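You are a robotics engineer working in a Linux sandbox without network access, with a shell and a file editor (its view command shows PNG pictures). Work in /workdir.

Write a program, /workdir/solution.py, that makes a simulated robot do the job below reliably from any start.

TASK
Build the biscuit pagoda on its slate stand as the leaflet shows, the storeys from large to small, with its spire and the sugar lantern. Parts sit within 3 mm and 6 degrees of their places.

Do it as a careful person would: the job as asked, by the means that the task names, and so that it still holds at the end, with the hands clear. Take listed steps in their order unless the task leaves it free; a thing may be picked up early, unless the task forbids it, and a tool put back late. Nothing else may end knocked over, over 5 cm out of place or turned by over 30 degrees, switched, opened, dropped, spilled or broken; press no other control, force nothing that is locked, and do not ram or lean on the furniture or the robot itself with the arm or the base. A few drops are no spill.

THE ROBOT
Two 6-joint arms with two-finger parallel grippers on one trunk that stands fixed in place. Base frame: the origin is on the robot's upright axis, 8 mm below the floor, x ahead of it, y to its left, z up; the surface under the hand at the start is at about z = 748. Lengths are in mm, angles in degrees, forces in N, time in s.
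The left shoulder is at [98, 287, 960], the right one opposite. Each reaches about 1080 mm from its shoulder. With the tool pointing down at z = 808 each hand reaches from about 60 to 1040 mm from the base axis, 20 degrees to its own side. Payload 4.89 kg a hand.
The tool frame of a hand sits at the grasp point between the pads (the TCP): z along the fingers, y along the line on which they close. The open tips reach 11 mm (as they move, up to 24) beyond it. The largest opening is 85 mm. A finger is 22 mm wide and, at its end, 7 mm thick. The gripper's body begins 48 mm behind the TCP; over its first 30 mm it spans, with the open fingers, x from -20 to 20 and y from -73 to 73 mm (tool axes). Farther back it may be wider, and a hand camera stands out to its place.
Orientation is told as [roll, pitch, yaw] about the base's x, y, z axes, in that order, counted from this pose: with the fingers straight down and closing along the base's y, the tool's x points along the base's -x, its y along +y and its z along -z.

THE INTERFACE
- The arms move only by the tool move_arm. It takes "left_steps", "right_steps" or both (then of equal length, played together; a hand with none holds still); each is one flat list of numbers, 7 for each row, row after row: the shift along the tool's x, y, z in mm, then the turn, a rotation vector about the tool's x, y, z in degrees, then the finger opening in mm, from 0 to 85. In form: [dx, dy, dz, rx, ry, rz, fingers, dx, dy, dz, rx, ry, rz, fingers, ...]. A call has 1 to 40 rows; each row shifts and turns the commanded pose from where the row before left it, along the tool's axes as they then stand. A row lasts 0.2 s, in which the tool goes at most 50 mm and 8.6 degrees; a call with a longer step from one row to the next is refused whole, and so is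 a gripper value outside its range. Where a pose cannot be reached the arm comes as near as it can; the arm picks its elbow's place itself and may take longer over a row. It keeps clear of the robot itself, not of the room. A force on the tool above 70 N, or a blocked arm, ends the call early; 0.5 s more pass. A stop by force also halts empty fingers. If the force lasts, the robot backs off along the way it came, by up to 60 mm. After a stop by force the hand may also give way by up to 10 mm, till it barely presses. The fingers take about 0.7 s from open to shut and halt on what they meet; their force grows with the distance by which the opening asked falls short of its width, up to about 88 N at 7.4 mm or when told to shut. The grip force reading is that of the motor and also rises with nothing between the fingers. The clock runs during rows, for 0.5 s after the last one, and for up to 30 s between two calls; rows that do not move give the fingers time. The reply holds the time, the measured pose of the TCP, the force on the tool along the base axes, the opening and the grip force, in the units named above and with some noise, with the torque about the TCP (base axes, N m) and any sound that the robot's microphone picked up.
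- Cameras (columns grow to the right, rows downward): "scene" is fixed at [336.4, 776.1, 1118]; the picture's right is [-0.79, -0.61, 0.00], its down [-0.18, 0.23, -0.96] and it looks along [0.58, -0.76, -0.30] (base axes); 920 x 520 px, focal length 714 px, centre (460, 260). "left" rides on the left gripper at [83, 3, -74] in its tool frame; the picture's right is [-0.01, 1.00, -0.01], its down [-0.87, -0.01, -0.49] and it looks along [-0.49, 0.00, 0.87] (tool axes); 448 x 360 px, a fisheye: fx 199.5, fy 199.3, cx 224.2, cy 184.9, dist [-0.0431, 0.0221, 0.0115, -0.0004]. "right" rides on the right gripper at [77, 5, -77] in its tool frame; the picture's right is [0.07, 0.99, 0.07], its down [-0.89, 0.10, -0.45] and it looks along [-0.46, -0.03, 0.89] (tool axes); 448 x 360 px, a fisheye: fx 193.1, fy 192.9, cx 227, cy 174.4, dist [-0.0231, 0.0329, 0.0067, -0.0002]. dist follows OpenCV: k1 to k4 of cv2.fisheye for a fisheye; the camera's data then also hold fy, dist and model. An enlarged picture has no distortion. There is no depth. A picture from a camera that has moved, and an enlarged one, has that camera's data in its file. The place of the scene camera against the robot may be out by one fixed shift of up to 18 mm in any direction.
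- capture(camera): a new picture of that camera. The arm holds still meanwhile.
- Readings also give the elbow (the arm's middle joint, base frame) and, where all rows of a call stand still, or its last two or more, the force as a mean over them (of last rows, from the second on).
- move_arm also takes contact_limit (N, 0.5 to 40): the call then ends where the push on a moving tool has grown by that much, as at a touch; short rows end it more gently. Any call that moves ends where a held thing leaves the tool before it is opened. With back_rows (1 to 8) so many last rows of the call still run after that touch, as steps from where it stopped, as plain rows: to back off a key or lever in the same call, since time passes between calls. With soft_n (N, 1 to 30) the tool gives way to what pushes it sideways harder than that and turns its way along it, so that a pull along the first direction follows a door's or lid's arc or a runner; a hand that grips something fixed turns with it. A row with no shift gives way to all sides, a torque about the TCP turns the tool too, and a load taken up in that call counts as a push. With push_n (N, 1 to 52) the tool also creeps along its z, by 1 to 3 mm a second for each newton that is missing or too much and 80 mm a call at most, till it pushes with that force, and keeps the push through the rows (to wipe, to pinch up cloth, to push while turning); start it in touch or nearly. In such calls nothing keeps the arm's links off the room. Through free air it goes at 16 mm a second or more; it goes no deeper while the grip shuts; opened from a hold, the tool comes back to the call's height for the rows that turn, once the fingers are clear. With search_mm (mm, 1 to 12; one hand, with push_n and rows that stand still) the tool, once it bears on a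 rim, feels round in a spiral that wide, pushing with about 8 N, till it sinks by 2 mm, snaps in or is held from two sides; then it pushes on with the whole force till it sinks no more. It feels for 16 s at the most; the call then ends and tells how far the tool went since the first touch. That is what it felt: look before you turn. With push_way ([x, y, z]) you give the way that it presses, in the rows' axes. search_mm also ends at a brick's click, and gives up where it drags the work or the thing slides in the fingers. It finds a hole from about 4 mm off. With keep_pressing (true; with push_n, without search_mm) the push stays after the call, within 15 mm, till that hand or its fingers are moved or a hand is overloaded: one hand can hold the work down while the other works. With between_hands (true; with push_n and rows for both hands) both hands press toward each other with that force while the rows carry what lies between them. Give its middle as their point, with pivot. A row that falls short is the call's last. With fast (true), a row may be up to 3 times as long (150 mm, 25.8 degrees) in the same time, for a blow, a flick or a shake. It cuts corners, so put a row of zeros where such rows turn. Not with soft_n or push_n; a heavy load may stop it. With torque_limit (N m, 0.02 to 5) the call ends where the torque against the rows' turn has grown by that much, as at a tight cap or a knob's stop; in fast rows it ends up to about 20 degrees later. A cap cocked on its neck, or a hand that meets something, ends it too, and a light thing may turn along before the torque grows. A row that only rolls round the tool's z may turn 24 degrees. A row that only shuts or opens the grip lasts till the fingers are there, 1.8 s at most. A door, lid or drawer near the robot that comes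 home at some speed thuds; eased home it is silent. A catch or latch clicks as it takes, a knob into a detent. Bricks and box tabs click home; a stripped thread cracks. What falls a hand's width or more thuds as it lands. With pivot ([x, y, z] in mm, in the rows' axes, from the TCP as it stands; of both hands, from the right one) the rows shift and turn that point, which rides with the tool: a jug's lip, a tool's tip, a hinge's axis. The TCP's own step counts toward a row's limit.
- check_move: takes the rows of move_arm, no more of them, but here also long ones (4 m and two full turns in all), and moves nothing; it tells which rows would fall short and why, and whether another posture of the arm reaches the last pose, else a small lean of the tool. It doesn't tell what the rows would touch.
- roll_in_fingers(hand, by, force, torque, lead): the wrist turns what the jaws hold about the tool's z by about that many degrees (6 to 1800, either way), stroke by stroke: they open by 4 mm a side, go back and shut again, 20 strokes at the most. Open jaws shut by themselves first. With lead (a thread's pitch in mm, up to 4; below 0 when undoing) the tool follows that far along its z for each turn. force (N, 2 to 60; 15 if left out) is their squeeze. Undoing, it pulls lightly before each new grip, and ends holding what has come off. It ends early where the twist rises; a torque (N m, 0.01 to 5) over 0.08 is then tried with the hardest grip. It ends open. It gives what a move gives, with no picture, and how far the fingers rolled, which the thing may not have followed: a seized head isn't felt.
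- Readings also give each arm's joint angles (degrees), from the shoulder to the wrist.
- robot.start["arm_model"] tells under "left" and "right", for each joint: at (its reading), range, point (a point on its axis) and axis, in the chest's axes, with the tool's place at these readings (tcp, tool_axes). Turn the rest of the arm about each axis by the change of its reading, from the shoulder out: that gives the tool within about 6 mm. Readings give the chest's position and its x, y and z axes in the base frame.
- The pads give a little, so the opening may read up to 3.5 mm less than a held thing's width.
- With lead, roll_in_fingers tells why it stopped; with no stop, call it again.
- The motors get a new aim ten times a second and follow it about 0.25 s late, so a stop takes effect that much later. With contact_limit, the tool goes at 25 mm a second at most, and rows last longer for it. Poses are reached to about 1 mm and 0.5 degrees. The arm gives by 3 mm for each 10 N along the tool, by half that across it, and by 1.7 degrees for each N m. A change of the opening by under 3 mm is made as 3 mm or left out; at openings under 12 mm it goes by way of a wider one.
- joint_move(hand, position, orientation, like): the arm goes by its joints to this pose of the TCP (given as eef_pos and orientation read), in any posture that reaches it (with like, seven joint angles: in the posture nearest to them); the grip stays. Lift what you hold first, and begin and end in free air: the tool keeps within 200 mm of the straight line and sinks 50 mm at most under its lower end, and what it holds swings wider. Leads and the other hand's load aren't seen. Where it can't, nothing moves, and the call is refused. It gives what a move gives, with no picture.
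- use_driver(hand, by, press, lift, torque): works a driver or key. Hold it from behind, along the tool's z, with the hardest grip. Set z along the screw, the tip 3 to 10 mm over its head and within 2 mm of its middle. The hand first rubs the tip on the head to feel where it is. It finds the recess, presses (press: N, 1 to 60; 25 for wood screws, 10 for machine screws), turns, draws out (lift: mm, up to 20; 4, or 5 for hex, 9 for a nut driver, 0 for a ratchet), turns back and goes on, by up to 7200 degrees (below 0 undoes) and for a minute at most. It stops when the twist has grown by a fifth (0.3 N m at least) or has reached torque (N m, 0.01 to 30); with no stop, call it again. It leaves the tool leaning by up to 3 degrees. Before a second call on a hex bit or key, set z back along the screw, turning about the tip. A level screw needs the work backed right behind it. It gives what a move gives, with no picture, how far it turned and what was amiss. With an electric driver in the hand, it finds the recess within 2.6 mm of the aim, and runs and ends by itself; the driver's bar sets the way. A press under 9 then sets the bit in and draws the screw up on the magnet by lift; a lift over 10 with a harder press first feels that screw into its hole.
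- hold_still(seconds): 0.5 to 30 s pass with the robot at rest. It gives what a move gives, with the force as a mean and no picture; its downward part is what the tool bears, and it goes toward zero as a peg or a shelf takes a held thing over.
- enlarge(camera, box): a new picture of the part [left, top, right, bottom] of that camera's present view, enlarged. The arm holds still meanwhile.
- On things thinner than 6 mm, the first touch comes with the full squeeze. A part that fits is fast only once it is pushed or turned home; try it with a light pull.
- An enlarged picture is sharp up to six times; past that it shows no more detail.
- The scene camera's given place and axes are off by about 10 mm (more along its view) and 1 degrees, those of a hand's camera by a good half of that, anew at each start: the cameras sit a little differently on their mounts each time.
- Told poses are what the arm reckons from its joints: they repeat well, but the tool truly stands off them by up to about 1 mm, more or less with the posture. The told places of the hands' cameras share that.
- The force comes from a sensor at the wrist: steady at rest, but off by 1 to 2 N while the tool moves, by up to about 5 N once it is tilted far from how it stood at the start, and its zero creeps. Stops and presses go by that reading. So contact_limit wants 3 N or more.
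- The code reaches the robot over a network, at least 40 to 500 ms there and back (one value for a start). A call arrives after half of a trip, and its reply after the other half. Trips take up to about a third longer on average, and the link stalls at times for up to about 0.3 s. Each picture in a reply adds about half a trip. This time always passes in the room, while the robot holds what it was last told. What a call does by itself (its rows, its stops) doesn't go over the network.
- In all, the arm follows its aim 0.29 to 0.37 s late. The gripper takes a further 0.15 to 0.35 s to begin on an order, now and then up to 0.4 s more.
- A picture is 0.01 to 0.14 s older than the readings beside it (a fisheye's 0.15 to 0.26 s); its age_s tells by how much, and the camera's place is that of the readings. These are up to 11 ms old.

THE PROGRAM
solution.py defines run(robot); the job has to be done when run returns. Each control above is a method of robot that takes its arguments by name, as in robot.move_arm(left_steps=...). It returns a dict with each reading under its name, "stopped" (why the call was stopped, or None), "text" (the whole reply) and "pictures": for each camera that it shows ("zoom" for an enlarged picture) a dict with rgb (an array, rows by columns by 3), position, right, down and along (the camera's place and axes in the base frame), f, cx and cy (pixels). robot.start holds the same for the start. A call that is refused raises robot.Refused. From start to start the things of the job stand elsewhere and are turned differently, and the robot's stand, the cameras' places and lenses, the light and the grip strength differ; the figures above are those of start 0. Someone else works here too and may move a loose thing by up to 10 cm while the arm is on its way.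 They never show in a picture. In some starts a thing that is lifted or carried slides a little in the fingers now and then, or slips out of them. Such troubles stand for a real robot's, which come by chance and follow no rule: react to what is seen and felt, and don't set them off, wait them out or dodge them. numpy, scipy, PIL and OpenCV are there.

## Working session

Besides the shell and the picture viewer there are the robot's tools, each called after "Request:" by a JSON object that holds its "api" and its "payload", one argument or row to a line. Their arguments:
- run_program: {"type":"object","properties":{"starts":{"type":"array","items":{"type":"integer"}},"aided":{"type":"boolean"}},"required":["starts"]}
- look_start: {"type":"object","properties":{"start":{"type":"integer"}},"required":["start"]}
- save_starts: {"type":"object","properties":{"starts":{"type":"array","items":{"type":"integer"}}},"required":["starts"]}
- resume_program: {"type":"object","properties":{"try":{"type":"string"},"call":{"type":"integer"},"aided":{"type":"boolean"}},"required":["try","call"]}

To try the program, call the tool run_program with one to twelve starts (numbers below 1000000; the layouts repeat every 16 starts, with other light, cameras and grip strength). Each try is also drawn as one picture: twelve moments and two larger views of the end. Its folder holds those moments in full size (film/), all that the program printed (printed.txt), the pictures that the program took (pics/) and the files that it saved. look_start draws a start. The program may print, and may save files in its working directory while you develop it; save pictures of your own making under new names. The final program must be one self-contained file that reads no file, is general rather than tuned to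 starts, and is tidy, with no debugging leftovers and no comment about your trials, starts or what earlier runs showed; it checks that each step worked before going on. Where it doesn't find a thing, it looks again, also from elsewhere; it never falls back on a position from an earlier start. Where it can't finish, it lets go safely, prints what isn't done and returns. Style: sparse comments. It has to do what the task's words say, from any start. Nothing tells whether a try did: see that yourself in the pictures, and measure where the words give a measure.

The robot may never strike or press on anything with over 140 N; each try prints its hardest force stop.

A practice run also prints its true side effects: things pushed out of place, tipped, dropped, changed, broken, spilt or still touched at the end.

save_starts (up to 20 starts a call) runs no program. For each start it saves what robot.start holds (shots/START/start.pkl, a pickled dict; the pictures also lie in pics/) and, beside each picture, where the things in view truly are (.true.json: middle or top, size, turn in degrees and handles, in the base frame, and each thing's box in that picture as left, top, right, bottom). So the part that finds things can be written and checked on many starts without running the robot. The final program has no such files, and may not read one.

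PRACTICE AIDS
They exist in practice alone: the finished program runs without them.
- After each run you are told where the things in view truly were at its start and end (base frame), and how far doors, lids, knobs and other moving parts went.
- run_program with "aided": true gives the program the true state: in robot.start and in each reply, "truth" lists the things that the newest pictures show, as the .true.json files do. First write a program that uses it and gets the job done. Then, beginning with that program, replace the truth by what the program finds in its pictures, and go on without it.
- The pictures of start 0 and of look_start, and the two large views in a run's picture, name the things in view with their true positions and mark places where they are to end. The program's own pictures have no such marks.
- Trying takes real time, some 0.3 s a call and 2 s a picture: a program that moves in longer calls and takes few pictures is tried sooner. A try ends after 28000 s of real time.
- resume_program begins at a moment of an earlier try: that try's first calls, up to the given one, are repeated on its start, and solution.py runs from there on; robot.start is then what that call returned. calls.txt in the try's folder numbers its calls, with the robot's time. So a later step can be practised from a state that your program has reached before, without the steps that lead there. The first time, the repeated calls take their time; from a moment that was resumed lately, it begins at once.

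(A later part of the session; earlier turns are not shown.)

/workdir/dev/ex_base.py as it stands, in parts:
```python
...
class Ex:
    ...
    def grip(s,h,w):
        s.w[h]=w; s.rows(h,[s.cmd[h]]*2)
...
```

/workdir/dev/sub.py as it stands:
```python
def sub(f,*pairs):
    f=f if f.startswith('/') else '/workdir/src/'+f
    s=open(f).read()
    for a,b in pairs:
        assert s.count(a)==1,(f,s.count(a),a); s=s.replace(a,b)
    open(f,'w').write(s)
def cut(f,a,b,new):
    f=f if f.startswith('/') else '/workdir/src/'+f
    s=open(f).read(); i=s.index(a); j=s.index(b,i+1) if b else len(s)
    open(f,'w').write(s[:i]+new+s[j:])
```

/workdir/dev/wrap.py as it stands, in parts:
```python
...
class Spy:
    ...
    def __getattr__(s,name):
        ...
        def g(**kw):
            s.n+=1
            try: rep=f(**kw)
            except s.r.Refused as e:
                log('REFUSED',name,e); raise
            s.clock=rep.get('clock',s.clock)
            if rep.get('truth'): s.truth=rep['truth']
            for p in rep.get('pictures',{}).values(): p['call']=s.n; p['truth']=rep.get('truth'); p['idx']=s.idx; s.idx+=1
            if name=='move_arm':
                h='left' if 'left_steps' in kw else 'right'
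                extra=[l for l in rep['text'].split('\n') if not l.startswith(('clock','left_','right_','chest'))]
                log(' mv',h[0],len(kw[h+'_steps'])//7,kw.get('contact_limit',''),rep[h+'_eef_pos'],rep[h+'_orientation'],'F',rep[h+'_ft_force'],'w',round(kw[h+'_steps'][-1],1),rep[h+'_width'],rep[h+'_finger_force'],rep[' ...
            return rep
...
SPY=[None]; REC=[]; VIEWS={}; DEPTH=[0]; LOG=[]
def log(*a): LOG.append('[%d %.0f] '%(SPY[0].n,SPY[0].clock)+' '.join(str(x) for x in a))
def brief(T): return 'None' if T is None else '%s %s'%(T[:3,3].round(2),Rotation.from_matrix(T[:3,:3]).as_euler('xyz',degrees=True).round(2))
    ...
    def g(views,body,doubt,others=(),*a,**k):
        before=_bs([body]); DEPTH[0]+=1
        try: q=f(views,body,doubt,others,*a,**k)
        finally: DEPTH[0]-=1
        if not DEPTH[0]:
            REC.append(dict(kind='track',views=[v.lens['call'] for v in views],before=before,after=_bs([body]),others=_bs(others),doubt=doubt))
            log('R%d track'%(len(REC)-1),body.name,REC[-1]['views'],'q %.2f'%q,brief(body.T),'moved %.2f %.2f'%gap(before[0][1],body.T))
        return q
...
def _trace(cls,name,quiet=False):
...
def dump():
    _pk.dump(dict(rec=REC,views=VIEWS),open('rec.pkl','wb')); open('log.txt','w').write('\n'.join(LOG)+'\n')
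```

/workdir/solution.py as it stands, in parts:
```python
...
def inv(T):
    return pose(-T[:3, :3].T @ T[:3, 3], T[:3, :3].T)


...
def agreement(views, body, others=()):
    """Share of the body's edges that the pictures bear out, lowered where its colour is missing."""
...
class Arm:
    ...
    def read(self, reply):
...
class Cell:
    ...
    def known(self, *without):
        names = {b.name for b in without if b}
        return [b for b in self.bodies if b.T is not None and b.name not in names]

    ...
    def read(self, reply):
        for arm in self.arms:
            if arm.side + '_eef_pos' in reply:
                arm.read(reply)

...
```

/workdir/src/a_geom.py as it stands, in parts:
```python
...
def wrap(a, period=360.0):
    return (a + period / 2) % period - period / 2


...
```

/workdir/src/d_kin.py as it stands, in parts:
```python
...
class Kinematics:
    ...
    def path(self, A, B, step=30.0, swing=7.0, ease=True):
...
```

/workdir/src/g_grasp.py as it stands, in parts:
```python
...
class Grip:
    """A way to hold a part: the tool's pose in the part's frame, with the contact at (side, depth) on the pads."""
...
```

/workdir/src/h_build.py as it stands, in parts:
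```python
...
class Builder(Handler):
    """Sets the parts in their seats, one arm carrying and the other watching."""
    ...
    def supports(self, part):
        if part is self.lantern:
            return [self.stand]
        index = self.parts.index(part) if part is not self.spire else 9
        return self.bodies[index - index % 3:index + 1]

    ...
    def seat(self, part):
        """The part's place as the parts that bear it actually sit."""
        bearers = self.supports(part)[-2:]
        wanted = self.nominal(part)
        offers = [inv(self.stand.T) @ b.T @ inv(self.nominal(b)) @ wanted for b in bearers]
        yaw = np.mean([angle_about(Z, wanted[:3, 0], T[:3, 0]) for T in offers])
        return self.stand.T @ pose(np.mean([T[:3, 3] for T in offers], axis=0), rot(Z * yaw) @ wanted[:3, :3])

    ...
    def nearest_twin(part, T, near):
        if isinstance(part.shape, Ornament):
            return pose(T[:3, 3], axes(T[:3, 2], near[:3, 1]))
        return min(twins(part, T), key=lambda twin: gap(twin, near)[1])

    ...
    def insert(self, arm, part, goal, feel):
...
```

```bash
cd /workdir && cat src/f_find.py
```

```text
# ---------------------------------------------------------------- finding things

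WORK_LOW, WORK_HIGH = np.array([540.0, -660.0]), np.array([1140.0, 760.0])
VOXEL = 5.0


def stand_guesses(view, level, scale, count=4, cell=2.0):
    """Likely poses of the stand, by matching its plan against the picture as seen from above."""
    plan = lattice(WORK_LOW - 60, WORK_HIGH + 60, cell)
    uv = view.project(np.dstack([plan, np.full(plan.shape[:2], level - 4)]))
    grey = np.log(sample(view.layer('smooth'), uv).mean(2) + 10)
    grey[~view.inside(uv)] = np.median(grey[view.inside(uv)])
    patch = lattice((-130, -130), (130, 130), cell)
    found = []
    for yaw in range(0, 360, 5):
        x, y = np.moveaxis(patch @ rot(Z * yaw)[:2, :2] / scale + (25, 0), 2, 0)
        edge = np.maximum(np.abs(x - 25) - 105, np.abs(y) - 70)
        rim, plinth = (edge > 2) & (edge < 12), np.maximum(np.abs(x), np.abs(y)) < 34
        slate = (edge < 0) & ~plinth
        scores = [cv2.matchTemplate(grey, (m / m.sum()).astype(np.float32), cv2.TM_CCORR) for m in (rim, plinth, slate)]
        mottle = cv2.matchTemplate(grey * grey, (slate / slate.sum()).astype(np.float32), cv2.TM_CCORR) - scores[2] ** 2
        score = np.minimum(scores[0], scores[1]) + 0.3 * scores[0] - 1.3 * scores[2] - np.sqrt(np.abs(mottle))
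        i, j = np.unravel_index(score.argmax(), score.shape)
        middle = np.r_[plan[i + len(patch) // 2, j + len(patch) // 2], level]
        found.append((score[i, j], pose(middle - 25 * scale * heading(yaw), rot(Z * yaw))))
    guesses = []
    for _, T in sorted(found, key=lambda f: -f[0]):
        if all(gap(T, G)[0] > 30 or gap(T, G)[1] > 20 for G in guesses):
            guesses.append(T)
    return guesses[:count]


def solve_mount(shots, stand, known_scale):
    """Camera mount, stand pose and kit scale that best explain where the stand's edges were seen."""
    def unpack(x):
        return pose(x[:3], rot(x[3:6])), stand.T @ pose(x[6:9], rot(x[9:12])), stand.scale + x[12] / 100

    def misfit(x):
        mount, T, scale = unpack(x)
        parts = [x[:13] / (8, 8, 8, 1, 1, 1, 50, 50, 50, 1, 1, 20, 0.03 if known_scale else 4), x[13:] / 0.2]
        for (lens, local, uv), shift in zip(shots, x[13:].reshape(-1, 3)):
            camera = shifted(camera_pose(lens), shift) @ mount
            parts.append((lens_project(lens, apply(inv(camera) @ T, local * scale)) - uv).ravel() / 0.4)
        return np.concatenate(parts)

    result = least_squares(misfit, np.zeros(13 + 3 * len(shots)), method='lm')
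    return (*unpack(result.x), float(np.sqrt(np.mean(result.fun ** 2))))


def votes(views, colour, grid, bodies=()):
    """Share of the views in which each point has the colour, leaving out what known bodies account for."""
    alike = [b for b in bodies if b.shape.colour == colour.replace('gold', 'amber')]
    total = weight = single = 0
    for view in views:
        uv, ray = view.project(grid), view.eye - grid
        far = np.linalg.norm(ray, axis=-1)
        tint = sample(view.layer(colour) * view.uncovered(alike), uv)
        telling = sample(view.uncovered(bodies), uv)
        if colour == 'gold':  # from above, the lantern's cap hides its colour
            telling = telling * ramp(ray[..., 2] / far, 1.0, 0.6)
        w = view.inside(uv) * ramp(far, 800, 400) * np.maximum(tint, telling)
        total, weight, single = total + w * tint, weight + w, np.maximum(single, w * tint)
    return (total - 0.6 * single) / (weight + 0.3)


def table_top(views, plan):
    pale = ndimage.binary_opening(votes(views, 'pale', plan) > 0.6, iterations=4)
    mask = np.zeros(pale.shape, np.uint8)
    if pale.any():
        cv2.fillConvexPoly(mask, cv2.convexHull(np.argwhere(pale)[:, ::-1].astype(np.int32)), 1)
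    return ndimage.binary_dilation(mask, iterations=4)


def prospects(views, colour, grid, bodies, blur, spacing):
    """How well each point of the grid suits a spot of this colour and size on the table."""
    share = votes(views, colour, grid, bodies)
    score = ndimage.gaussian_filter(share, np.array(blur) / VOXEL, mode='constant')
    score -= 0.4 * ndimage.gaussian_filter(share, (spacing / VOXEL, spacing / VOXEL, 0))
    return score * np.where(table_top(views, grid[:, :, 0]), 1, 0.3)[..., None]


def ranked(views, trials, others):
    """Fitted trials with their quality, the one that explains most edges first."""
    fits = [(track(views, trial, (2, 2, 2, 3, 3, 3), others), trial) for trial in trials]
    return sorted(fits, key=lambda f: (0.5 - f[0]) * (1 if isinstance(f[1].shape, Ornament) else f[1].shape.half))


def recognise(views, point, parts, others):
    """Which of these parts the views show near the point: its quality and a fitted copy of it."""
    places = lattice(point - 27, point + 27, 3).reshape(-1, 3)
    best = 0.0, None
    for turns in parts[0].shape.postures():
        trials = [t for part in parts for t in sweep(views, part, turns, places, others)[:max(1, 5 // len(parts))]]
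        first = ranked(views, trials, others)[0][1]
        best = max(best, ranked(views, [part.at(first.T) for part in parts], others)[0], key=lambda f: f[0])
        if best[0] > 0.72 or len(parts) > 3:
            break
    return best


class Finder(Cell):
    """Calibrates the hand cameras on the stand and keeps track of where the parts are."""

    def __init__(self, robot):
        super().__init__(robot)
        self.stand = Body('slate stand', Stand(), scale=0.96)
        self.parts = []
        for size, wall, panes, roof in (('large', 44, 5, 66), ('middle', 38, 4, 58), ('small', 32, 3, 50)):
            self.parts += [Body(size + ' wall, slot up', Wall(wall, panes, 1)), Body(size + ' wall, slot down', Wall(wall, panes, -1)),
                           Body(size + ' roof', Roof(roof, size == 'small'))]
        self.parts += [Body('sugar lantern', lantern_shape()), Body('spire', spire_shape())]
        self.bodies = [self.stand] + self.parts
        self.placed = []

    def loose(self):
        return [p for p in self.parts if p not in self.placed and all(p is not arm.held for arm in self.arms)]

    def overview(self, arm, x, y, azimuth=180, elevation=68):
        for back, more in ((0, 0), (60, 0), (0, 80), (60, 80), (120, 80), (200, 120)):
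            T = self.eye_pose(arm, np.array([x - back, y, self.board]), azimuth, elevation, 310 + more)
            if arm.kin.spare(T) > 10 and self.room(arm, [T])[0] > 25:
                self.travel(arm, T)
                break
        self.wait()
        return self.capture(arm)

    def find_stand(self, arm):
        sign = np.sign(arm.kin.base[1])
        for x, y in ((830, 120), (780, -60), (800, 300), (700, 100)):
            view = self.overview(arm, x, y * sign)
            fits = []
            for T in stand_guesses(view, self.board + 24 * self.stand.scale, self.stand.scale):
                trial = self.stand.at(T)
                fits.append((track([view], trial, (5, 5, 8, 0.7, 0.7, 3)), trial.T))
            quality, T = max(fits, key=lambda f: f[0])
            if quality > 0.55:
                self.stand.T = T
                return
        raise Setback('the slate stand is not to be seen')

    def calibration_shots(self, arm, stand, known_scale):
        shots, error = [], np.inf
        for swing, elevation, distance, spin in ((0, 60, 330, 0), (0, 65, 215, 0), (-50, 52, 240, 0), (-20, 55, 240, -80),
                                                 (0, 38, 260, 0), (50, 52, 240, 0), (20, 55, 240, 80), (0, 60, 260, 140)):
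            centre = stand.world((12, 0, 0))
            poses = [self.eye_pose(arm, centre, bearing(arm.kin.base - centre) + swing * share, elevation - drop, distance + more, spin)
                     for more, share, drop in itertools.product((0, 40, 90), (1, 0.7), (0, 8, 16))]
            T = next((T for T in poses if arm.kin.spare(T) > 15 and self.room(arm, [T])[0] > 15), None)
            if T is None:
                continue
            self.travel(arm, T)
            self.wait(0.8)
            view = self.zoom(arm, centre, 95)
            seen = stand.at(stand.T)
            track([view], seen, (9, 9, 9, 1.5, 1.5, 2))
            refine([view], {seen: (20, 10)}, jitter=0.01)
            if agreement([view], seen) < 0.6:
                continue
            trace = Trace(view, seen, [])
            shots.append((view.lens, trace.local[::5], trace.uv[::5]))
            arm.mount, stand.T, stand.scale, error = solve_mount(shots, stand.at(stand.T), known_scale or len(shots) < 4)
        return len(shots) >= 6 and error < 1.0

    def calibrate(self):
        first, second = self.arms
        for _ in range(4):
            self.park(second)
            self.find_stand(first)
            if not self.calibration_shots(first, self.stand, False):
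                continue
            self.board = self.stand.world((0, 0, -24))[2]
            self.park(first)
            twin = self.stand.at(self.stand.T)
            if self.calibration_shots(second, twin, True) and np.all(np.less(gap(twin.T, self.stand.T), (3.5, 0.8))):
                second.bias = self.stand.T[:3, 3] - twin.T[:3, 3]
                second.T = shifted(second.T, second.bias)
                for part in self.parts:
                    part.scale = self.stand.scale
                return
        raise Setback('the cameras could not be calibrated on the stand')

    def survey(self, arm, attempt):
        for each in (arm, self.other(arm)):
            self.park(each)
        self.set_fingers(arm, 85)
        sign = np.sign(arm.kin.base[1])
        dx, dy, swing = ((0, 0, 0), (110, 50, -15), (-70, -50, 15))[attempt]
        stops = [(900, 90, 180, 68), (730, 260, 180, 68), (900, 420, 180, 68), (800, 430, 120, 42),
                 (720, 400, 160, 38), (700, 270, 180, 38), (740, 130, 200, 38)]
        return [self.overview(arm, x + dx, 30 + (y + dy) * sign, (azimuth + swing) * sign, elevation)
                for x, y, azimuth, elevation in stops]

    def examine(self, point, parts):
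        """Looks closely at a point and notes which of these parts is there, if any."""
        arm = self.nearest_arms(point)[0]
        radius = 20 + 0.85 * max(part.radius for part in parts)
        views = self.look(arm, point, radius, [], elevation=42)
        quality, found = recognise(views, point, parts, self.known())
        if quality > 0.45:
            facing = found.T[:3, 1] if isinstance(found.shape, Wall) else None
            views += self.look(arm, found.middle, radius - 10, [found], 1, 38, facing=facing, taken=[v.eye for v in views])
            quality, found = ranked(views, [part.at(found.T) for part in parts], self.known())[0]
            if quality > 0.58:
                next(part for part in parts if part.name == found.name).T = found.T
        return views

    def hunt(self, views, kind, colour, blur, spacing):
        """Examines the likeliest spots until all parts of one kind are found."""
        grid = lattice((*WORK_LOW, self.board - 10), (*WORK_HIGH, self.board + 60), VOXEL)
        fresh = np.ones(grid.shape[:3], bool)
        for _ in range(14):
            missing = [p for p in self.parts if p.T is None and isinstance(p.shape, kind)]
            if not missing:
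                return
            score = fresh * prospects(views, colour, grid, self.known(), blur, spacing)
            if score.max() < 0.04:
                return
            point = grid[np.unravel_index(score.argmax(), score.shape)]
            fresh &= np.linalg.norm(grid - point, axis=-1) > spacing
            try:
                self.examine(point, missing)
            except Setback:
                continue

    def search(self, wanted):
        """Surveys the table for all parts that are not where they were last seen."""
        for attempt in range(3):
            views = [view for arm in self.arms[::-1] if not arm.held for view in self.survey(arm, attempt)]
            for part in self.loose():
                if part.T is not None:
                    nearest = sorted(views, key=lambda v: norm(v.eye - part.middle))[:4]
                    if agreement(nearest, part, self.known()) < 0.4:
                        part.T = None
            self.hunt(views, Roof, 'green', (20, 20, 4), 60)
            self.hunt(views, Wall, 'amber', (9, 9, 11), 35)
            self.hunt(views, Ornament, 'gold', (4, 4, 4), 22)
            plan = lattice((*WORK_LOW, self.board + 13), (*WORK_HIGH, self.board + 13), 2)[:, :, 0]
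            wood = ndimage.binary_opening(votes(views, 'amber', plan, self.known()) > 0.6, iterations=2)
            wood &= ndimage.binary_erosion(table_top(views, plan - 24 * Z), iterations=20)
            self.bumps = [Body('holders', Bumps(wood, 2.0, 4.0), pose(plan[0, 0]))] if wood.any() else []
            self.back = max([self.back] + [b.middle[0] + 60 for b in self.known() if not isinstance(b.shape, Ornament)])
            if all(part.T is not None for part in wanted):
                return
```

```bash
cd /workdir && cat > dev/run_full.py <<'E'
for n in ('find_stand','calibrate','search','examine'): _trace(Finder,n)
for n in ('choose','choose_handover','confirm','seize','pick','hand_over','let_go','put_down'): _trace(Handler,n)
for n in ('watch_stand','review','align','lower','insert','place','lay_down','set_aside','fetch'): _trace(Builder,n)
_trace(Cell,'look')
Grip.__repr__=lambda g:'Grip(%s w%.1f c%.2f)'%(brief(g.T),g.width,g.cost)
_rk=ranked
def ranked(views,trials,others):
    DEPTH[0]+=1; r=_rk(views,trials,others); DEPTH[0]-=1
    log('  ranked',[v.lens['call'] for v in views],'; '.join('%s %.2f'%(b.name,q) for q,b in r),brief(r[0][1].T)); return r
_ms=Builder.measure
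def _measure(s,arm,part,views,doubt):
    r=_ms(s,arm,part,views,doubt)
    log('= measure',part.name,r,[v.lens['call'] for v in views],'q',*['%.2f'%agreement(views,b,s.known()) for b in [part]+s.supports(part)[-2:]],'rel',brief(inv(s.nearest_twin(part,s.seat(part),part.T))@part.T),'hold',brief(inv(arm.T)@part.T))
    return r
Builder.measure=_measure
def _state(s):
    return dict(bodies=[(b.name,b.T,b.scale) for b in s.bodies],board=s.board,back=s.back,bumps=[(b.T,np.packbits(b.shape.table<0),b.shape.table.shape) for b in s.bumps],
      arms=[dict(mount=a.mount,bias=a.bias,opening=a.opening,held=a.held and a.held.name,hold=a.hold,grip=a.grip and dict(a.grip.__dict__)) for a in s.arms],placed=[p.name for p in s.placed],vacant=list(s.vacant))
STATES={}
_adv=Builder.advance
def _advance(s):
    STATES[SPY[0].n]=_pk.loads(_pk.dumps(_state(s))); log('STATE'); return _adv(s)
Builder.advance=_advance
_run=run
def run(robot):
    SPY[0]=Spy(robot)
    try: _run(SPY[0])
    finally:
        dump(); _pk.dump(dict(states=STATES,start=robot.start),open('states.pkl','wb'))
        print('calls',SPY[0].n,'clock',SPY[0].clock,'cpu %.0f'%_time.process_time())
E
cat src/*.py dev/wrap.py dev/run_full.py > solution.py && python -c "import solution" && cat > dev/prof.py <<'E'
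import sys,signal,cProfile,pstats
n=int(sys.argv[1]); lim=int(sys.argv[2])
src=open('/workdir/dev/mock.py').read()
def h(*a): raise KeyboardInterrupt
signal.signal(signal.SIGALRM,h); signal.alarm(lim)
sys.argv=['x',str(n)]
p=cProfile.Profile(); p.enable()
try: exec(src)
except KeyboardInterrupt: print(out)
p.disable(); pstats.Stats(p).sort_stats('cumtime').print_stats(28)
E
(OMP_NUM_THREADS=1 python dev/prof.py 2 120 > /tmp/p2.txt 2>&1 &) ; OMP_NUM_THREADS=1 python dev/prof.py 8 120 > /tmp/p8.txt 2>&1; cut -c1-150 /tmp/p2.txt | head -42; cut -c1-150 /tmp/p8.txt | head -24
```

```text
['lwu:L0/0', 'lwd:L10/10', 'lr:R29/29', 'mwu:L20/20', 'mwd:L0/0', 'mr:R29/29', 'swu:L10/10', 'swd:NONE', 'HANDOVER', 'sr:L18/18', 'sl:NONE(29s)', 's:N
         116159454 function calls (115945056 primitive calls) in 119.992 seconds

   Ordered by: cumulative time
   List reduced from 2701 to 28 due to restriction <28>

   ncalls  tottime  percall  cumtime  percall filename:lineno(function)
       19    0.000    0.000  144.576    7.609 /workdir/src/h_build.py:255(advance)
     3291    0.011    0.000  124.695    0.038 /workdir/src/g_grasp.py:101(best_target)
        1    0.000    0.000  119.998  119.998 /workdir/src/h_build.py:267(build)
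       10    0.002    0.000  101.715   10.171 /workdir/src/h_build.py:228(fetch)
       12    0.000    0.000   96.398    8.033 <string>:44(choose)
       12    0.009    0.001   96.389    8.032 /workdir/src/g_grasp.py:115(choose)
270920/74596    0.241    0.000   96.125    0.001 {built-in method builtins.min}
    53120    0.135    0.000   95.670    0.002 /workdir/src/g_grasp.py:102(<genexpr>)
    49830    0.815    0.000   95.389    0.002 /workdir/src/g_grasp.py:86(strain)
        1    0.000    0.000   93.449   93.449 /workdir/src/h_build.py:220(set_aside)
    31841    6.171    0.000   84.393    0.003 /workdir/src/e_cell.py:66(room)
     1982    0.038    0.000   79.112    0.040 /workdir/src/g_grasp.py:104(best_start)
    38581    0.583    0.000   66.597    0.002 /workdir/src/e_cell.py:31(balls)
1477411/1477410    2.901    0.000   50.713    0.000 /workdir/src/d_kin.py:7(chain)
   116741    4.534    0.000   33.459    0.000 /workdir/src/d_kin.py:79(balls)
    40893    1.452    0.000   30.997    0.001 /workdir/src/d_kin.py:11(hand_balls)
   260275    2.213    0.000   20.661    0.000 /workdir/src/d_kin.py:71(spare)
   655581    5.336    0.000   20.482    0.000 /workdir/src/d_kin.py:55(frame)
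       28    0.014    0.000   17.318    0.618 /workdir/src/e_cell.py:253(look)
        9    0.001    0.000   17.297    1.922 /workdir/src/h_build.py:175(place)
       27    0.001    0.000   15.317    0.567 /workdir/src/h_build.py:109(sights)
       37    0.182    0.005   14.420    0.390 /workdir/src/e_cell.py:228(viewpoints)
   199320    0.124    0.000   11.645    0.000 /workdir/src/g_grasp.py:91(<genexpr>)
   270050    0.784    0.000   11.269    0.000 /workdir/src/d_kin.py:62(roll)
        9    0.001    0.000   11.222    1.247 /workdir/src/h_build.py:121(align)


['lwu:L0/0', 'lwd:L10/10*3', 'lr:R0/0', 'mwu:L0/0', 'mwd:L0/0', 'mr:R0/0', 'swu:L10/10*3', 'swd:L0/0', 'sl:NONE(89s)']
         107321506 function calls (107129443 primitive calls) in 119.994 seconds

   Ordered by: cumulative time
   List reduced from 2689 to 28 due to restriction <28>

   ncalls  tottime  percall  cumtime  percall filename:lineno(function)
    543/1    0.008    0.000  120.000  120.000 {built-in method builtins.exec}
        1    0.000    0.000  119.017  119.017 /workdir/src/h_build.py:267(build)
       17    0.000    0.000  119.017    7.001 /workdir/src/h_build.py:255(advance)
        9    0.001    0.000  101.668   11.296 /workdir/src/h_build.py:228(fetch)
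       10    0.000    0.000  100.139   10.014 <string>:44(choose)
       10    0.010    0.001  100.138   10.014 /workdir/src/g_grasp.py:115(choose)
239020/65031    0.234    0.000   98.635    0.002 {built-in method builtins.min}
     2399    0.008    0.000   98.257    0.041 /workdir/src/g_grasp.py:101(best_target)
    42267    0.120    0.000   98.191    0.002 /workdir/src/g_grasp.py:102(<genexpr>)
    39869    0.713    0.000   98.005    0.002 /workdir/src/g_grasp.py:86(strain)
        1    0.000    0.000   96.286   96.286 /workdir/src/h_build.py:220(set_aside)
    29253    8.322    0.000   89.559    0.003 /workdir/src/e_cell.py:66(room)
     1395    0.031    0.000   76.673    0.055 /workdir/src/g_grasp.py:104(best_start)
    35765    0.542    0.000   62.938    0.002 /workdir/src/e_cell.py:31(balls)
  1347468    2.734    0.000   47.473    0.000 /workdir/src/d_kin.py:7(chain)
   106417    4.264    0.000   31.270    0.000 /workdir/src/d_kin.py:79(balls)
    37314    1.477    0.000   29.251    0.001 /workdir/src/d_kin.py:11(hand_balls)
```

Request:
{"api": "run_program", "payload": {
  "starts": [0,10],
  "aided": true
}}

```text
start 0: the program ran to its end; ended at 2676 s after 1116 calls; force stops 0; side effects: none; picture: runs/009_start0/film.png
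truly, at the start (base frame, mm): slate pagoda stand middle [799.0, 161.0, 771.0], turned -105.0 degrees; large wall biscuit middle [745.0, 346.0, 793.0], turned 76.0 degrees; large chocolate roof middle [908.0, -77.0, 772.0], turned 176.0 degrees; large wall biscuit middle [950.0, 421.0, 793.0], turned 76.0 degrees; middle wall biscuit middle [863.0, 443.0, 793.0], turned 76.0 degrees; small wall biscuit middle [775.0, 465.0, 793.0], turned 76.0 degrees; middle chocolate roof middle [888.0, -216.0, 772.0], turned 169.0 degrees; small wall biscuit middle [833.0, 324.0, 793.0], turned 76.0 degrees; small chocolate roof middle [732.0, -56.0, 772.0], turned 36.0 degrees; middle wall biscuit middle [920.0, 302.0, 793.0], turned 76.0 degrees; gilded chocolate spire middle [652.0, -166.0, 785.0], turned 119.0 degrees; sugar lantern middle [821.0, -284.0, 791.0], turned -80.0 degrees; ornament holder middle [756.0, -200.0, 767.0], turned -90.0 degrees; biscuit holder middle [848.0, 383.0, 766.0], turned -104.0 degrees
truly, at the end (base frame, mm): slate pagoda stand middle [799.0, 161.0, 771.0], turned -105.0 degrees; large wall biscuit middle [745.0, 346.0, 793.0], turned 76.0 degrees; large chocolate roof middle [908.0, -77.0, 772.0], turned 176.0 degrees; large wall biscuit middle [799.0, 87.0, 776.0], turned 0.0 degrees; middle wall biscuit middle [863.0, 443.0, 793.0], turned 76.0 degrees; small wall biscuit middle [775.0, 465.0, 793.0], turned 76.0 degrees; middle chocolate roof middle [888.0, -216.0, 772.0], turned 169.0 degrees; small wall biscuit middle [833.0, 324.0, 793.0], turned 76.0 degrees; small chocolate roof middle [732.0, -56.0, 772.0], turned 36.0 degrees; middle wall biscuit middle [920.0, 302.0, 793.0], turned 76.0 degrees; gilded chocolate spire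 middle [652.0, -166.0, 785.0], turned 119.0 degrees; sugar lantern middle [821.0, -284.0, 791.0], turned -80.0 degrees; ornament holder middle [756.0, -200.0, 767.0], turned -90.0 degrees; biscuit holder middle [848.0, 383.0, 766.0], turned -104.0 degrees
Setback: the large wall, slot up is not in the fingers.
Setback: the large wall, slot up is no longer where it was.
Setback: there is no way to grip the large wall, slot up.
Setback: there is no way to grip the large wall, slot up.
Setback: there is no way to grip the large wall, slot up.
Setback: there is no way to grip the large wall, slot up.
Setback: there is no way to grip the large wall, slot up.
Setback: there is no way to grip the large wall, slot up.
Not in place: large wall, slot up; large wall, slot down; large roof; middle wall, slot up; middle wall, slot down; middle roof; small wall, slot up; small wall, slot down; small roof; sugar lantern; spire.
calls 1116 clock 2676.3 cpu 646

start 10: the program ran to its end; ended at 923 s after 478 calls; force stops 0; side effects: none; picture: runs/009_start10/film.png
truly, at the start (base frame, mm): slate pagoda stand middle [834.0, 17.0, 766.0], turned -102.0 degrees; large wall biscuit middle [973.0, 335.0, 788.0], turned -88.0 degrees; large chocolate roof middle [950.0, -196.0, 767.0], turned 84.0 degrees; large wall biscuit middle [792.0, 201.0, 788.0], turned -88.0 degrees; middle wall biscuit middle [885.0, 205.0, 788.0], turned -88.0 degrees; small wall biscuit middle [978.0, 208.0, 788.0], turned -88.0 degrees; middle chocolate roof middle [958.0, -351.0, 767.0], turned -9.0 degrees; small wall biscuit middle [880.0, 332.0, 788.0], turned -88.0 degrees; small chocolate roof middle [796.0, -176.0, 767.0], turned 157.0 degrees; middle wall biscuit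 middle [787.0, 328.0, 788.0], turned -88.0 degrees; gilded chocolate spire middle [743.0, -420.0, 793.0], turned -118.0 degrees; sugar lantern middle [723.0, -310.0, 787.0], turned -128.0 degrees; ornament holder middle [803.0, -332.0, 762.0], turned -90.0 degrees; white prep board middle [879.0, 5.0, 748.0], turned -90.0 degrees
truly, at the end (base frame, mm): slate pagoda stand middle [834.0, 17.0, 766.0], turned -102.0 degrees; large wall biscuit middle [839.0, 41.0, 798.0], turned -12.0 degrees; large chocolate roof middle [950.0, -197.0, 767.0], turned 90.0 degrees; large wall biscuit middle [839.0, 40.0, 798.0], turned -102.0 degrees; middle wall biscuit middle [885.0, 205.0, 788.0], turned -88.0 degrees; small wall biscuit middle [978.0, 208.0, 788.0], turned -88.0 degrees; middle chocolate roof middle [958.0, -351.0, 767.0], turned -9.0 degrees; small wall biscuit middle [880.0, 332.0, 788.0], turned -88.0 degrees; small chocolate roof middle [796.0, -176.0, 767.0], turned 157.0 degrees; middle wall biscuit middle [787.0, 328.0, 788.0], turned -88.0 degrees; gilded chocolate spire middle [743.0, -420.0, 793.0], turned -118.0 degrees; sugar lantern middle [723.0, -310.0, 787.0], turned -128.0 degrees; ornament holder middle [803.0, -332.0, 762.0], turned -90.0 degrees
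Setback: the large roof or its seat does not look as it should.
Setback: the large roof or its seat does not look as it should.
Setback: the large roof or its seat does not look as it should.
Setback: the large roof or its seat does not look as it should.
Setback: the large roof or its seat does not look as it should.
Setback: the large roof or its seat does not look as it should.
Setback: the large roof or its seat does not look as it should.
Setback: the large roof or its seat does not look as it should.
Not in place: large roof; middle wall, slot up; middle wall, slot down; middle roof; small wall, slot up; small wall, slot down; small roof; sugar lantern; spire.
calls 478 clock 922.6 cpu 87
```

```bash
cd /workdir && grep -n "> fetch" runs/009_start0/log.txt | head -3; awk '/> fetch/{f=1} f{print}' runs/009_start0/log.txt | cut -c1-260 | head -75
```

```text
718:[580 1385] > fetch large wall, slot up
1351:[1080 2576] > fetch large wall, slot up
1413:[1109 2650] > fetch large wall, slot up
[580 1385] > fetch large wall, slot up
[580 1385] > choose large wall, slot up <generator object wall_grips at 0x7f7e582fa9b0> ([804.91 184.59 802.02] [  -0.27    0.13 -104.57], [804.91 184.59 802.02] [ 0.27 -0.13 75.43]) 18.74
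[580 1385] < choose (left, Grip([ 0.    0.   23.07] [180.   0. 180.] w6.6 c0.00), [950.28 421.3  792.52] [-0.19 -0.19 75.93], [804.91 184.59 802.02] [ 0.27 -0.13 75.43]) cpu 0.0
[580 1385] > pick large wall, slot up left Grip([ 0.    0.   23.07] [180.   0. 180.] w6.6 c0.00) [950.28 421.3  792.52] [-0.19 -0.19 75.93]
[580 1385] > seize left large wall, slot up Grip([ 0.    0.   23.07] [180.   0. 180.] w6.6 c0.00) [0. 0. 0.] [0. 0. 0.]
[580 1385] > look left [950.28 421.3  792.52] 56.57 (large wall, slot up) 1
[581 1393]  mv l 14  [915.6, 418.4, 921.5] [-0.2, -29.8, 0.0] F [-0.7, -0.2, -1.1] w 85.0 85.1 0.1  ["left joints allow a turn about the tool's z of: [160.0, -180.0]"]
[583 1395] < look (v583) cpu 0.1
[583 1395] > confirm large wall, slot up (v583)
[583 1395] R20 track large wall, slot up [583] q 0.95 [950.1  421.35 792.63] [-0.2  -0.11 75.86] moved 0.22 0.11
[583 1395] < confirm None cpu 0.1
[584 1397]  mv l 3  [915.1, 418.6, 921.9] [-0.2, -29.8, 0.0] F [-0.5, -0.8, -0.8] w 20.6 20.7 0.0  ["left joints allow a turn about the tool's z of: [160.0, -180.0]"]
[585 1401]  mv l 15  [950.4, 421.2, 865.1] [-0.4, -0.3, 76.0] F [-0.4, -0.5, 0.5] w 20.6 20.7 0.1  ["left joints allow a turn about the tool's z of: [240.0, -100.0]"]
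[587 1402] > confirm large wall, slot up (v583, v587)
[587 1402] R21 track large wall, slot up [583, 587] q 0.96 [950.13 421.38 792.53] [-0.07 -0.08 75.83] moved 0.11 0.14
[587 1402] < confirm None cpu 0.2
[588 1405]  mv l 6 5 [950.0, 421.5, 843.7] [-0.1, 0.1, 76.0] F [-0.3, 0.1, 0.5] w 20.6 20.7 0.1  ["left joints allow a turn about the tool's z of: [240.0, -100.0]"]
[589 1409]  mv l 15 5 [949.5, 421.1, 815.8] [-0.1, 0.0, 75.5] F [-0.1, -0.4, 0.6] w 20.6 20.7 0.0  ["left joints allow a turn about the tool's z of: [240.0, -100.0]"]
[590 1410]  mv l 3  [950.6, 421.8, 815.7] [-0.1, 0.0, 76.0] F [0.0, -0.3, 0.6] w 20.6 20.7 0.1  ["left joints allow a turn about the tool's z of: [240.0, -100.0]"]
[591 1412]  mv l 3  [949.7, 421.3, 815.7] [-0.1, 0.0, 76.0] F [-0.5, -0.4, 0.6] w 20.6 20.7 0.1  ["left joints allow a turn about the tool's z of: [240.0, -100.0]"]
[592 1413]  mv l 3  [950.6, 421.6, 814.6] [0.3, -0.3, 75.5] F [0.1, 0.0, 0.4] w 20.6 20.7 0.2  ["left joints allow a turn about the tool's z of: [240.0, -100.0]"]
[593 1414]  mv l 3  [949.6, 420.9, 815.9] [-0.4, -0.3, 76.0] F [-0.3, -0.8, 0.3] w 20.6 20.7 0.0  ["left joints allow a turn about the tool's z of: [240.0, -100.0]"]
[594 1416]  mv l 3  [950.2, 421.3, 815.8] [-0.1, 0.0, 76.0] F [-0.5, -0.3, 0.4] w 20.6 20.7 0.1  ["left joints allow a turn about the tool's z of: [240.0, -100.0]"]
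[595 1417]  mv l 3  [950.3, 421.3, 815.7] [-0.1, 0.0, 76.0] F [-0.4, -0.3, 0.2] w 3.6 4.8 84.5  ["left joints allow a turn about the tool's z of: [240.0, -100.0]"]
[595 1417] < seize None cpu 0.5
[596 1420]  mv l 7 15 [950.3, 421.4, 836.0] [-0.1, 0.0, 76.0] F [-0.2, -0.3, -0.1] w 3.6 3.6 83.0  ["left joints allow a turn about the tool's z of: [240.0, -100.0]"]
[596 1420] !! SETBACK in pick the large wall, slot up is not in the fingers
[596 1420] !! SETBACK in fetch the large wall, slot up is not in the fingers
[597 1421] STATE
[597 1421] > search (large wall, slot up, large wall, slot down, large roof, middle wall, slot up, middle wall, slot down, middle roof, small wall, slot up, small wall, slot down)
[598 1425]  mv r 16  [575.6, -249.6, 1083.7] [-0.1, -47.7, 55.0] F [-0.8, -1.1, 0.8] w 85.0 85.1 0.1  ["right joints allow a turn about the tool's z of: [230.0, -110.0]"]
[599 1431]  mv l 24  [581.9, 379.6, 1087.5] [0.0, -48.1, -55.0] F [0.0, 2.4, -2.2] w 3.6 3.6 83.2  ["left joints allow a turn about the tool's z of: [80.0, -260.0]"]
[600 1434]  mv r 14  [873.9, -58.5, 984.2] [0.1, -7.1, 0.1] F [-1.4, -0.4, -0.1] w 85.0 85.1 0.0  ["right joints allow a turn about the tool's z of: [160.0, -190.0]"]
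[603 1439]  mv r 10  [704.7, -231.2, 983.1] [-0.1, -6.8, 0.2] F [-1.5, -0.4, 0.2] w 85.0 85.1 0.0  ["right joints allow a turn about the tool's z of: [170.0, -180.0]"]
[606 1443]  mv r 9  [874.1, -390.3, 983.4] [-0.2, -7.1, -0.2] F [-1.0, -0.3, 0.0] w 85.0 85.1 0.0  ["right joints allow a turn about the tool's z of: [180.0, -160.0]"]
[609 1448]  mv r 13  [739.2, -505.0, 948.5] [0.0, -33.2, 60.2] F [-0.3, -1.2, 0.5] w 85.0 85.1 0.0  ["right joints allow a turn about the tool's z of: [260.0, -80.0]"]
[612 1452]  mv r 9  [594.8, -416.0, 940.0] [-0.3, -37.0, 20.1] F [-1.0, -1.7, 0.4] w 85.0 85.1 0.1  ["right joints allow a turn about the tool's z of: [210.0, -130.0]"]
[615 1456]  mv r 8  [566.7, -240.1, 940.2] [0.2, -37.1, -0.1] F [-1.7, -1.5, 0.6] w 85.0 85.1 0.1  ["right joints allow a turn about the tool's z of: [170.0, -180.0]"]
[618 1460]  mv r 8  [614.9, -54.9, 940.3] [-0.1, -36.7, -19.9] F [-2.0, -1.0, 0.7] w 85.0 85.1 0.0  ["right joints allow a turn about the tool's z of: [130.0, -220.0]"]
[621 1465]  mv r 15  [577.0, -248.7, 1084.4] [0.0, -48.3, 55.2] F [-0.3, -1.4, 0.4] w 85.0 85.1 0.1  ["right joints allow a turn about the tool's z of: [230.0, -110.0]"]
[622 1467]  mv l 3  [582.1, 379.3, 1087.3] [-0.1, -48.0, -54.9] F [-0.2, 2.3, -2.2] w 85.0 85.1 0.1  ["left joints allow a turn about the tool's z of: [80.0, -260.0]", 'heard: thud']
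[623 1471]  mv l 15  [881.9, 115.5, 976.1] [0.1, -7.0, -0.4] F [-0.4, 0.0, 0.2] w 85.0 85.1 0.0  ["left joints allow a turn about the tool's z of: [180.0, -160.0]"]
[626 1476]  mv l 10  [714.0, 287.3, 976.6] [-0.1, -6.7, 0.0] F [-0.1, -0.8, 0.2] w 85.0 85.1 0.0  ["left joints allow a turn about the tool's z of: [170.0, -170.0]"]
[629 1480]  mv l 9  [883.4, 448.3, 976.8] [-0.1, -7.1, 0.4] F [-0.2, -0.1, -0.5] w 85.0 85.1 0.1  ["left joints allow a turn about the tool's z of: [160.0, -180.0]"]
[632 1484]  mv l 13  [743.2, 553.1, 946.8] [0.1, -33.1, -60.1] F [0.0, 1.3, -1.6] w 85.0 85.1 0.1  ["left joints allow a turn about the tool's z of: [80.0, -270.0]"]
[635 1489]  mv l 9  [603.1, 470.0, 939.0] [0.0, -37.1, -20.0] F [-0.2, 0.6, -1.3] w 85.0 85.1 0.1  ["left joints allow a turn about the tool's z of: [120.0, -220.0]"]
[638 1493]  mv l 8  [577.6, 296.7, 939.5] [0.1, -37.0, -0.1] F [-0.7, -0.1, -0.8] w 85.0 85.1 0.0  ["left joints allow a turn about the tool's z of: [170.0, -170.0]"]
[641 1496]  mv l 8  [626.0, 116.0, 939.5] [0.2, -37.0, 19.7] F [-0.7, -0.3, -0.3] w 85.0 85.1 0.2  ["left joints allow a turn about the tool's z of: [210.0, -130.0]"]
[643 1498] > examine [915.   290.   789.35] (large wall, slot up, middle wall, slot up)
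[643 1498] > look left [915.   290.   789.35] 61.28 ()
[644 1502]  mv l 11  [871.7, 295.4, 917.4] [0.0, -32.9, -8.5] F [-0.8, 0.2, -0.8] w 85.0 85.1 0.1  ["left joints allow a turn about the tool's z of: [160.0, -180.0]"]
[647 1508]  mv l 15  [900.4, 249.0, 917.2] [0.1, -32.9, 66.4] F [-0.4, -1.6, 1.7] w 85.0 85.1 0.1  ["left joints allow a turn about the tool's z of: [250.0, -100.0]"]
[649 1509] < look (v646, v649) cpu 0.2
[649 1509]   ranked [646, 649] middle wall, slot up 0.93; middle wall, slot up 0.93; large wall, slot up 0.59; large wall, slot up 0.38 [919.95 302.01 792.51] [ 0.16 -0.18 75.92]
[649 1509]   ranked [646, 649] middle wall, slot up 0.94; large wall, slot up 0.65 [919.96 302.01 792.5 ] [ 0.16 -0.18 75.92]
[649 1509] > look left [919.96 302.01 792.5 ] 51.28 (middle wall, slot up) 1 38
[650 1516]  mv l 24  [890.7, 368.0, 905.8] [0.2, -46.9, -68.2] F [0.2, 2.6, -1.9] w 85.0 85.1 0.1  ["left joints allow a turn about the tool's z of: [90.0, -260.0]"]
[652 1518] < look (v652) cpu 0.1
[652 1518]   ranked [646, 649, 652] middle wall, slot up 0.94; large wall, slot up 0.63 [920.16 301.99 792.43] [ 0.07 -0.23 75.95]
[652 1518] < examine (v646, v649, v652) cpu 2.4
[652 1518] > examine [710.   225.   774.35] (large wall, slot up)
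[652 1518] > look left [710.   225.   774.35] 61.28 ()
[653 1522]  mv l 11  [668.5, 234.2, 902.4] [-0.2, -33.1, -16.4] F [-0.6, 0.7, -0.9] w 85.0 85.1 0.0  ["left joints allow a turn about the tool's z of: [160.0, -180.0]"]
[656 1528]  mv l 17  [719.2, 266.3, 902.2] [0.2, -32.9, -106.7] F [-0.3, 1.9, -0.6] w 85.0 85.1 0.1  ["left joints allow a turn about the tool's z of: [50.0, -290.0]"]
[658 1529] < look (v655, v658) cpu 0.2
[658 1529]   ranked [655, 658] large wall, slot up 0.24; large wall, slot up 0.23; large wall, slot up 0.21; large wall, slot up 0.15; large wall, slot up 0.14 [722.47 196.02 746.59] [-2.18  0.73 95.41]
[658 1529]   ranked [655, 658] large wall, slot up 0.24 [722.48 195.71 746.4 ] [-2.25  0.66 95.38]
[658 1529]   ranked [655, 658] large wall, slot up 0.78; large wall, slot up 0.78; large wall, slot up 0.74; large wall, slot up 0.74; large wall, slot up 0.74 [713.25 201.29 768.07] [103.42  -5.2  -83.08]
[658 1529]   ranked [655, 658] large wall, slot up 0.79 [713.24 201.28 768.06] [103.44  -5.2  -83.08]
[658 1529] > look left [713.24 201.28 768.06] 51.28 (large wall, slot up) 1 38
[659 1539]  mv l 29  [687.2, 157.3, 892.7] [0.3, -36.9, 56.1] F [-0.4, -1.2, 1.2] w 85.0 85.1 0.0  ["left joints allow a turn about the tool's z of: [250.0, -90.0]"]
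[661 1540] < look (v661) cpu 0.1
[661 1540]   ranked [655, 658, 661] large wall, slot up 0.81 [713.11 201.37 768.3 ] [103.43  -5.14 -83.05]
[661 1540] < examine (v655, v658, v661) cpu 3.7
[661 1540] > examine [1075.    175.    804.35] (sugar lantern)
```

```bash
cd /workdir && python - <<'E'
import sys; sys.path.insert(0,'dev')
from sub import *
sub('/workdir/dev/wrap.py',("('clock','left_','right_','chest')","('clock','left_','right_','chest','left joints','right joints')"))
E
cat > dev/lg.sh <<'E'
#!/bin/bash
# lg.sh run from_call to_call [width] [grep -v pattern]
sed -e 's/\["[a-z]* joints allow[^"]*"\(, \)\?\]\?//' /workdir/runs/$1/log.txt | awk -v a=$2 -v b=$3 '{n=substr($1,2)+0; if(n>=a&&n<=b)print}' | grep -v -E "${5:-^$}" | cut -c1-${4:-200}
E
chmod +x dev/lg.sh; dev/lg.sh 009_start0 0 300 190 ' mv |look|track|refine|mount' | grep -A40 "sugar lantern, spire" | head -50
```

```text
[179 381] > examine [ 650.   -165.    769.35] (sugar lantern, spire)
[185 394]   ranked [182, 185] spire 0.81; spire 0.33; sugar lantern 0.21; sugar lantern 0.21 [ 651.7  -165.38  748.25] [-0.05  0.21  0.  ]
[185 394]   ranked [182, 185] spire 0.81; sugar lantern 0.25 [ 651.68 -165.4   748.3 ] [-0.04  0.21  0.  ]
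[188 405]   ranked [182, 185, 188] spire 0.81; sugar lantern 0.20 [ 651.85 -164.97  748.08] [0.16 0.19 0.  ]
[188 405] < examine (v182, v185, v188) cpu 3.5
[188 405] > examine [1075.    175.    789.35] (sugar lantern)
[194 417]   ranked [191, 194] sugar lantern 0.12; sugar lantern 0.11; sugar lantern 0.10; sugar lantern 0.08; sugar lantern 0.05 [1068.21  165.52  759.71] [-6.88 -0.11  0.01]
[194 417]   ranked [191, 194] sugar lantern 0.12 [1066.57  164.41  760.08] [-8.86  1.61 -0.22]
[194 417]   ranked [191, 194] sugar lantern 0.22; sugar lantern 0.21; sugar lantern 0.16; sugar lantern 0.14; sugar lantern 0.11 [1076.54  166.35  755.23] [  28.37   -0.11 -125.75]
[194 417]   ranked [191, 194] sugar lantern 0.22 [1076.37  166.89  755.87] [  28.55   -0.23 -125.81]
[194 417] < examine (v191, v194) cpu 6.0
[194 417] > examine [1085.    175.    814.35] (sugar lantern)
[200 436]   ranked [197, 200] sugar lantern 0.35; sugar lantern 0.34; sugar lantern 0.33; sugar lantern 0.33; sugar lantern 0.28 [1129.51  241.59  832.38] [ 75.63  -0.3  -32.23]
[200 436]   ranked [197, 200] sugar lantern 0.39 [1129.49  241.49  832.14] [ 75.37  -0.32 -32.3 ]
[200 436]   ranked [197, 200] sugar lantern 0.35; sugar lantern 0.35; sugar lantern 0.33; sugar lantern 0.29; sugar lantern 0.11 [1143.64  215.32  821.3 ] [ 61.11  -6.16 -66.15]
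[200 436]   ranked [197, 200] sugar lantern 0.34 [1143.79  215.25  821.12] [ 60.94  -6.4  -66.58]
[200 436] < examine (v197, v200) cpu 4.9
[200 436] > examine [1075.     20.    794.35] (sugar lantern)
[206 453]   ranked [203, 206] sugar lantern 0.17; sugar lantern 0.13; sugar lantern 0.13; sugar lantern 0.13; sugar lantern 0.11 [1091.48  -12.84  787.32] [  86.92   -0.02 -160.42]
[206 453]   ranked [203, 206] sugar lantern 0.14 [1092.14  -12.57  786.9 ] [  86.39    0.02 -159.63]
[206 453]   ranked [203, 206] sugar lantern 0.34; sugar lantern 0.24; sugar lantern 0.24; sugar lantern 0.20; sugar lantern 0.14 [1102.11    0.19  770.82] [  64.31   -0.08 -139.87]
[206 453]   ranked [203, 206] sugar lantern 0.34 [1101.97    0.22  770.98] [  64.36   -0.11 -139.94]
[206 453] < examine (v203, v206) cpu 6.0
[206 453] > examine [1060.    165.    804.35] (sugar lantern)
[212 471]   ranked [209, 212] sugar lantern 0.12; sugar lantern 0.11; sugar lantern 0.11; sugar lantern 0.10; sugar lantern 0.09 [1103.09  180.71  787.05] [ 86.48  -0.03 -72.49]
[212 471]   ranked [209, 212] sugar lantern 0.11 [1103.02  180.7   787.09] [ 86.61  -0.03 -72.49]
[212 471]   ranked [209, 212] sugar lantern 0.27; sugar lantern 0.17; sugar lantern 0.14; sugar lantern 0.10; sugar lantern 0.09 [1101.38  181.32  781.58] [ 52.5   -0.3  -67.23]
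[212 471]   ranked [209, 212] sugar lantern 0.29 [1102.02  179.13  782.72] [ 54.36  -4.74 -73.24]
[212 471] < examine (v209, v212) cpu 6.1
[212 471] > examine [560.   330.   759.35] (sugar lantern)
[218 489]   ranked [215, 218] sugar lantern 0.11; sugar lantern 0.07; sugar lantern 0.07; sugar lantern 0.05; sugar lantern 0.04 [538.43 304.22 710.42] [-2.36 -6.7   0.09]
[218 489]   ranked [215, 218] sugar lantern 0.12 [537.9  304.69 710.23] [-1.9  -6.02  0.06]
[218 489]   ranked [215, 218] sugar lantern 0.14; sugar lantern 0.14; sugar lantern 0.12; sugar lantern 0.09; sugar lantern 0.07 [541.36 322.92 716.74] [ 28.33   1.   -31.44]
[218 489]   ranked [215, 218] sugar lantern 0.17 [541.49 322.6  716.45] [ 27.95   0.72 -31.58]
[218 489] < examine (v215, v218) cpu 5.5
[218 489] > examine [565.   350.   769.35] (sugar lantern)
[224 506]   ranked [221, 224] sugar lantern 0.07; sugar lantern 0.06; sugar lantern 0.05; sugar lantern 0.04; sugar lantern 0.04 [561.08 285.81 737.43] [  82.2     0.08 -150.52]
[224 506]   ranked [221, 224] sugar lantern 0.07 [560.28 285.28 738.07] [  83.36   -0.08 -151.88]
[224 506]   ranked [221, 224] sugar lantern 0.11; sugar lantern 0.11; sugar lantern 0.08; sugar lantern 0.08; sugar lantern 0.08 [568.95 338.7  724.27] [ 43.39  -1.74 -70.55]
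[224 506]   ranked [221, 224] sugar lantern 0.14 [568.29 339.79 723.8 ] [ 42.89  -0.76 -69.64]
[224 506] < examine (v221, v224) cpu 5.3
```

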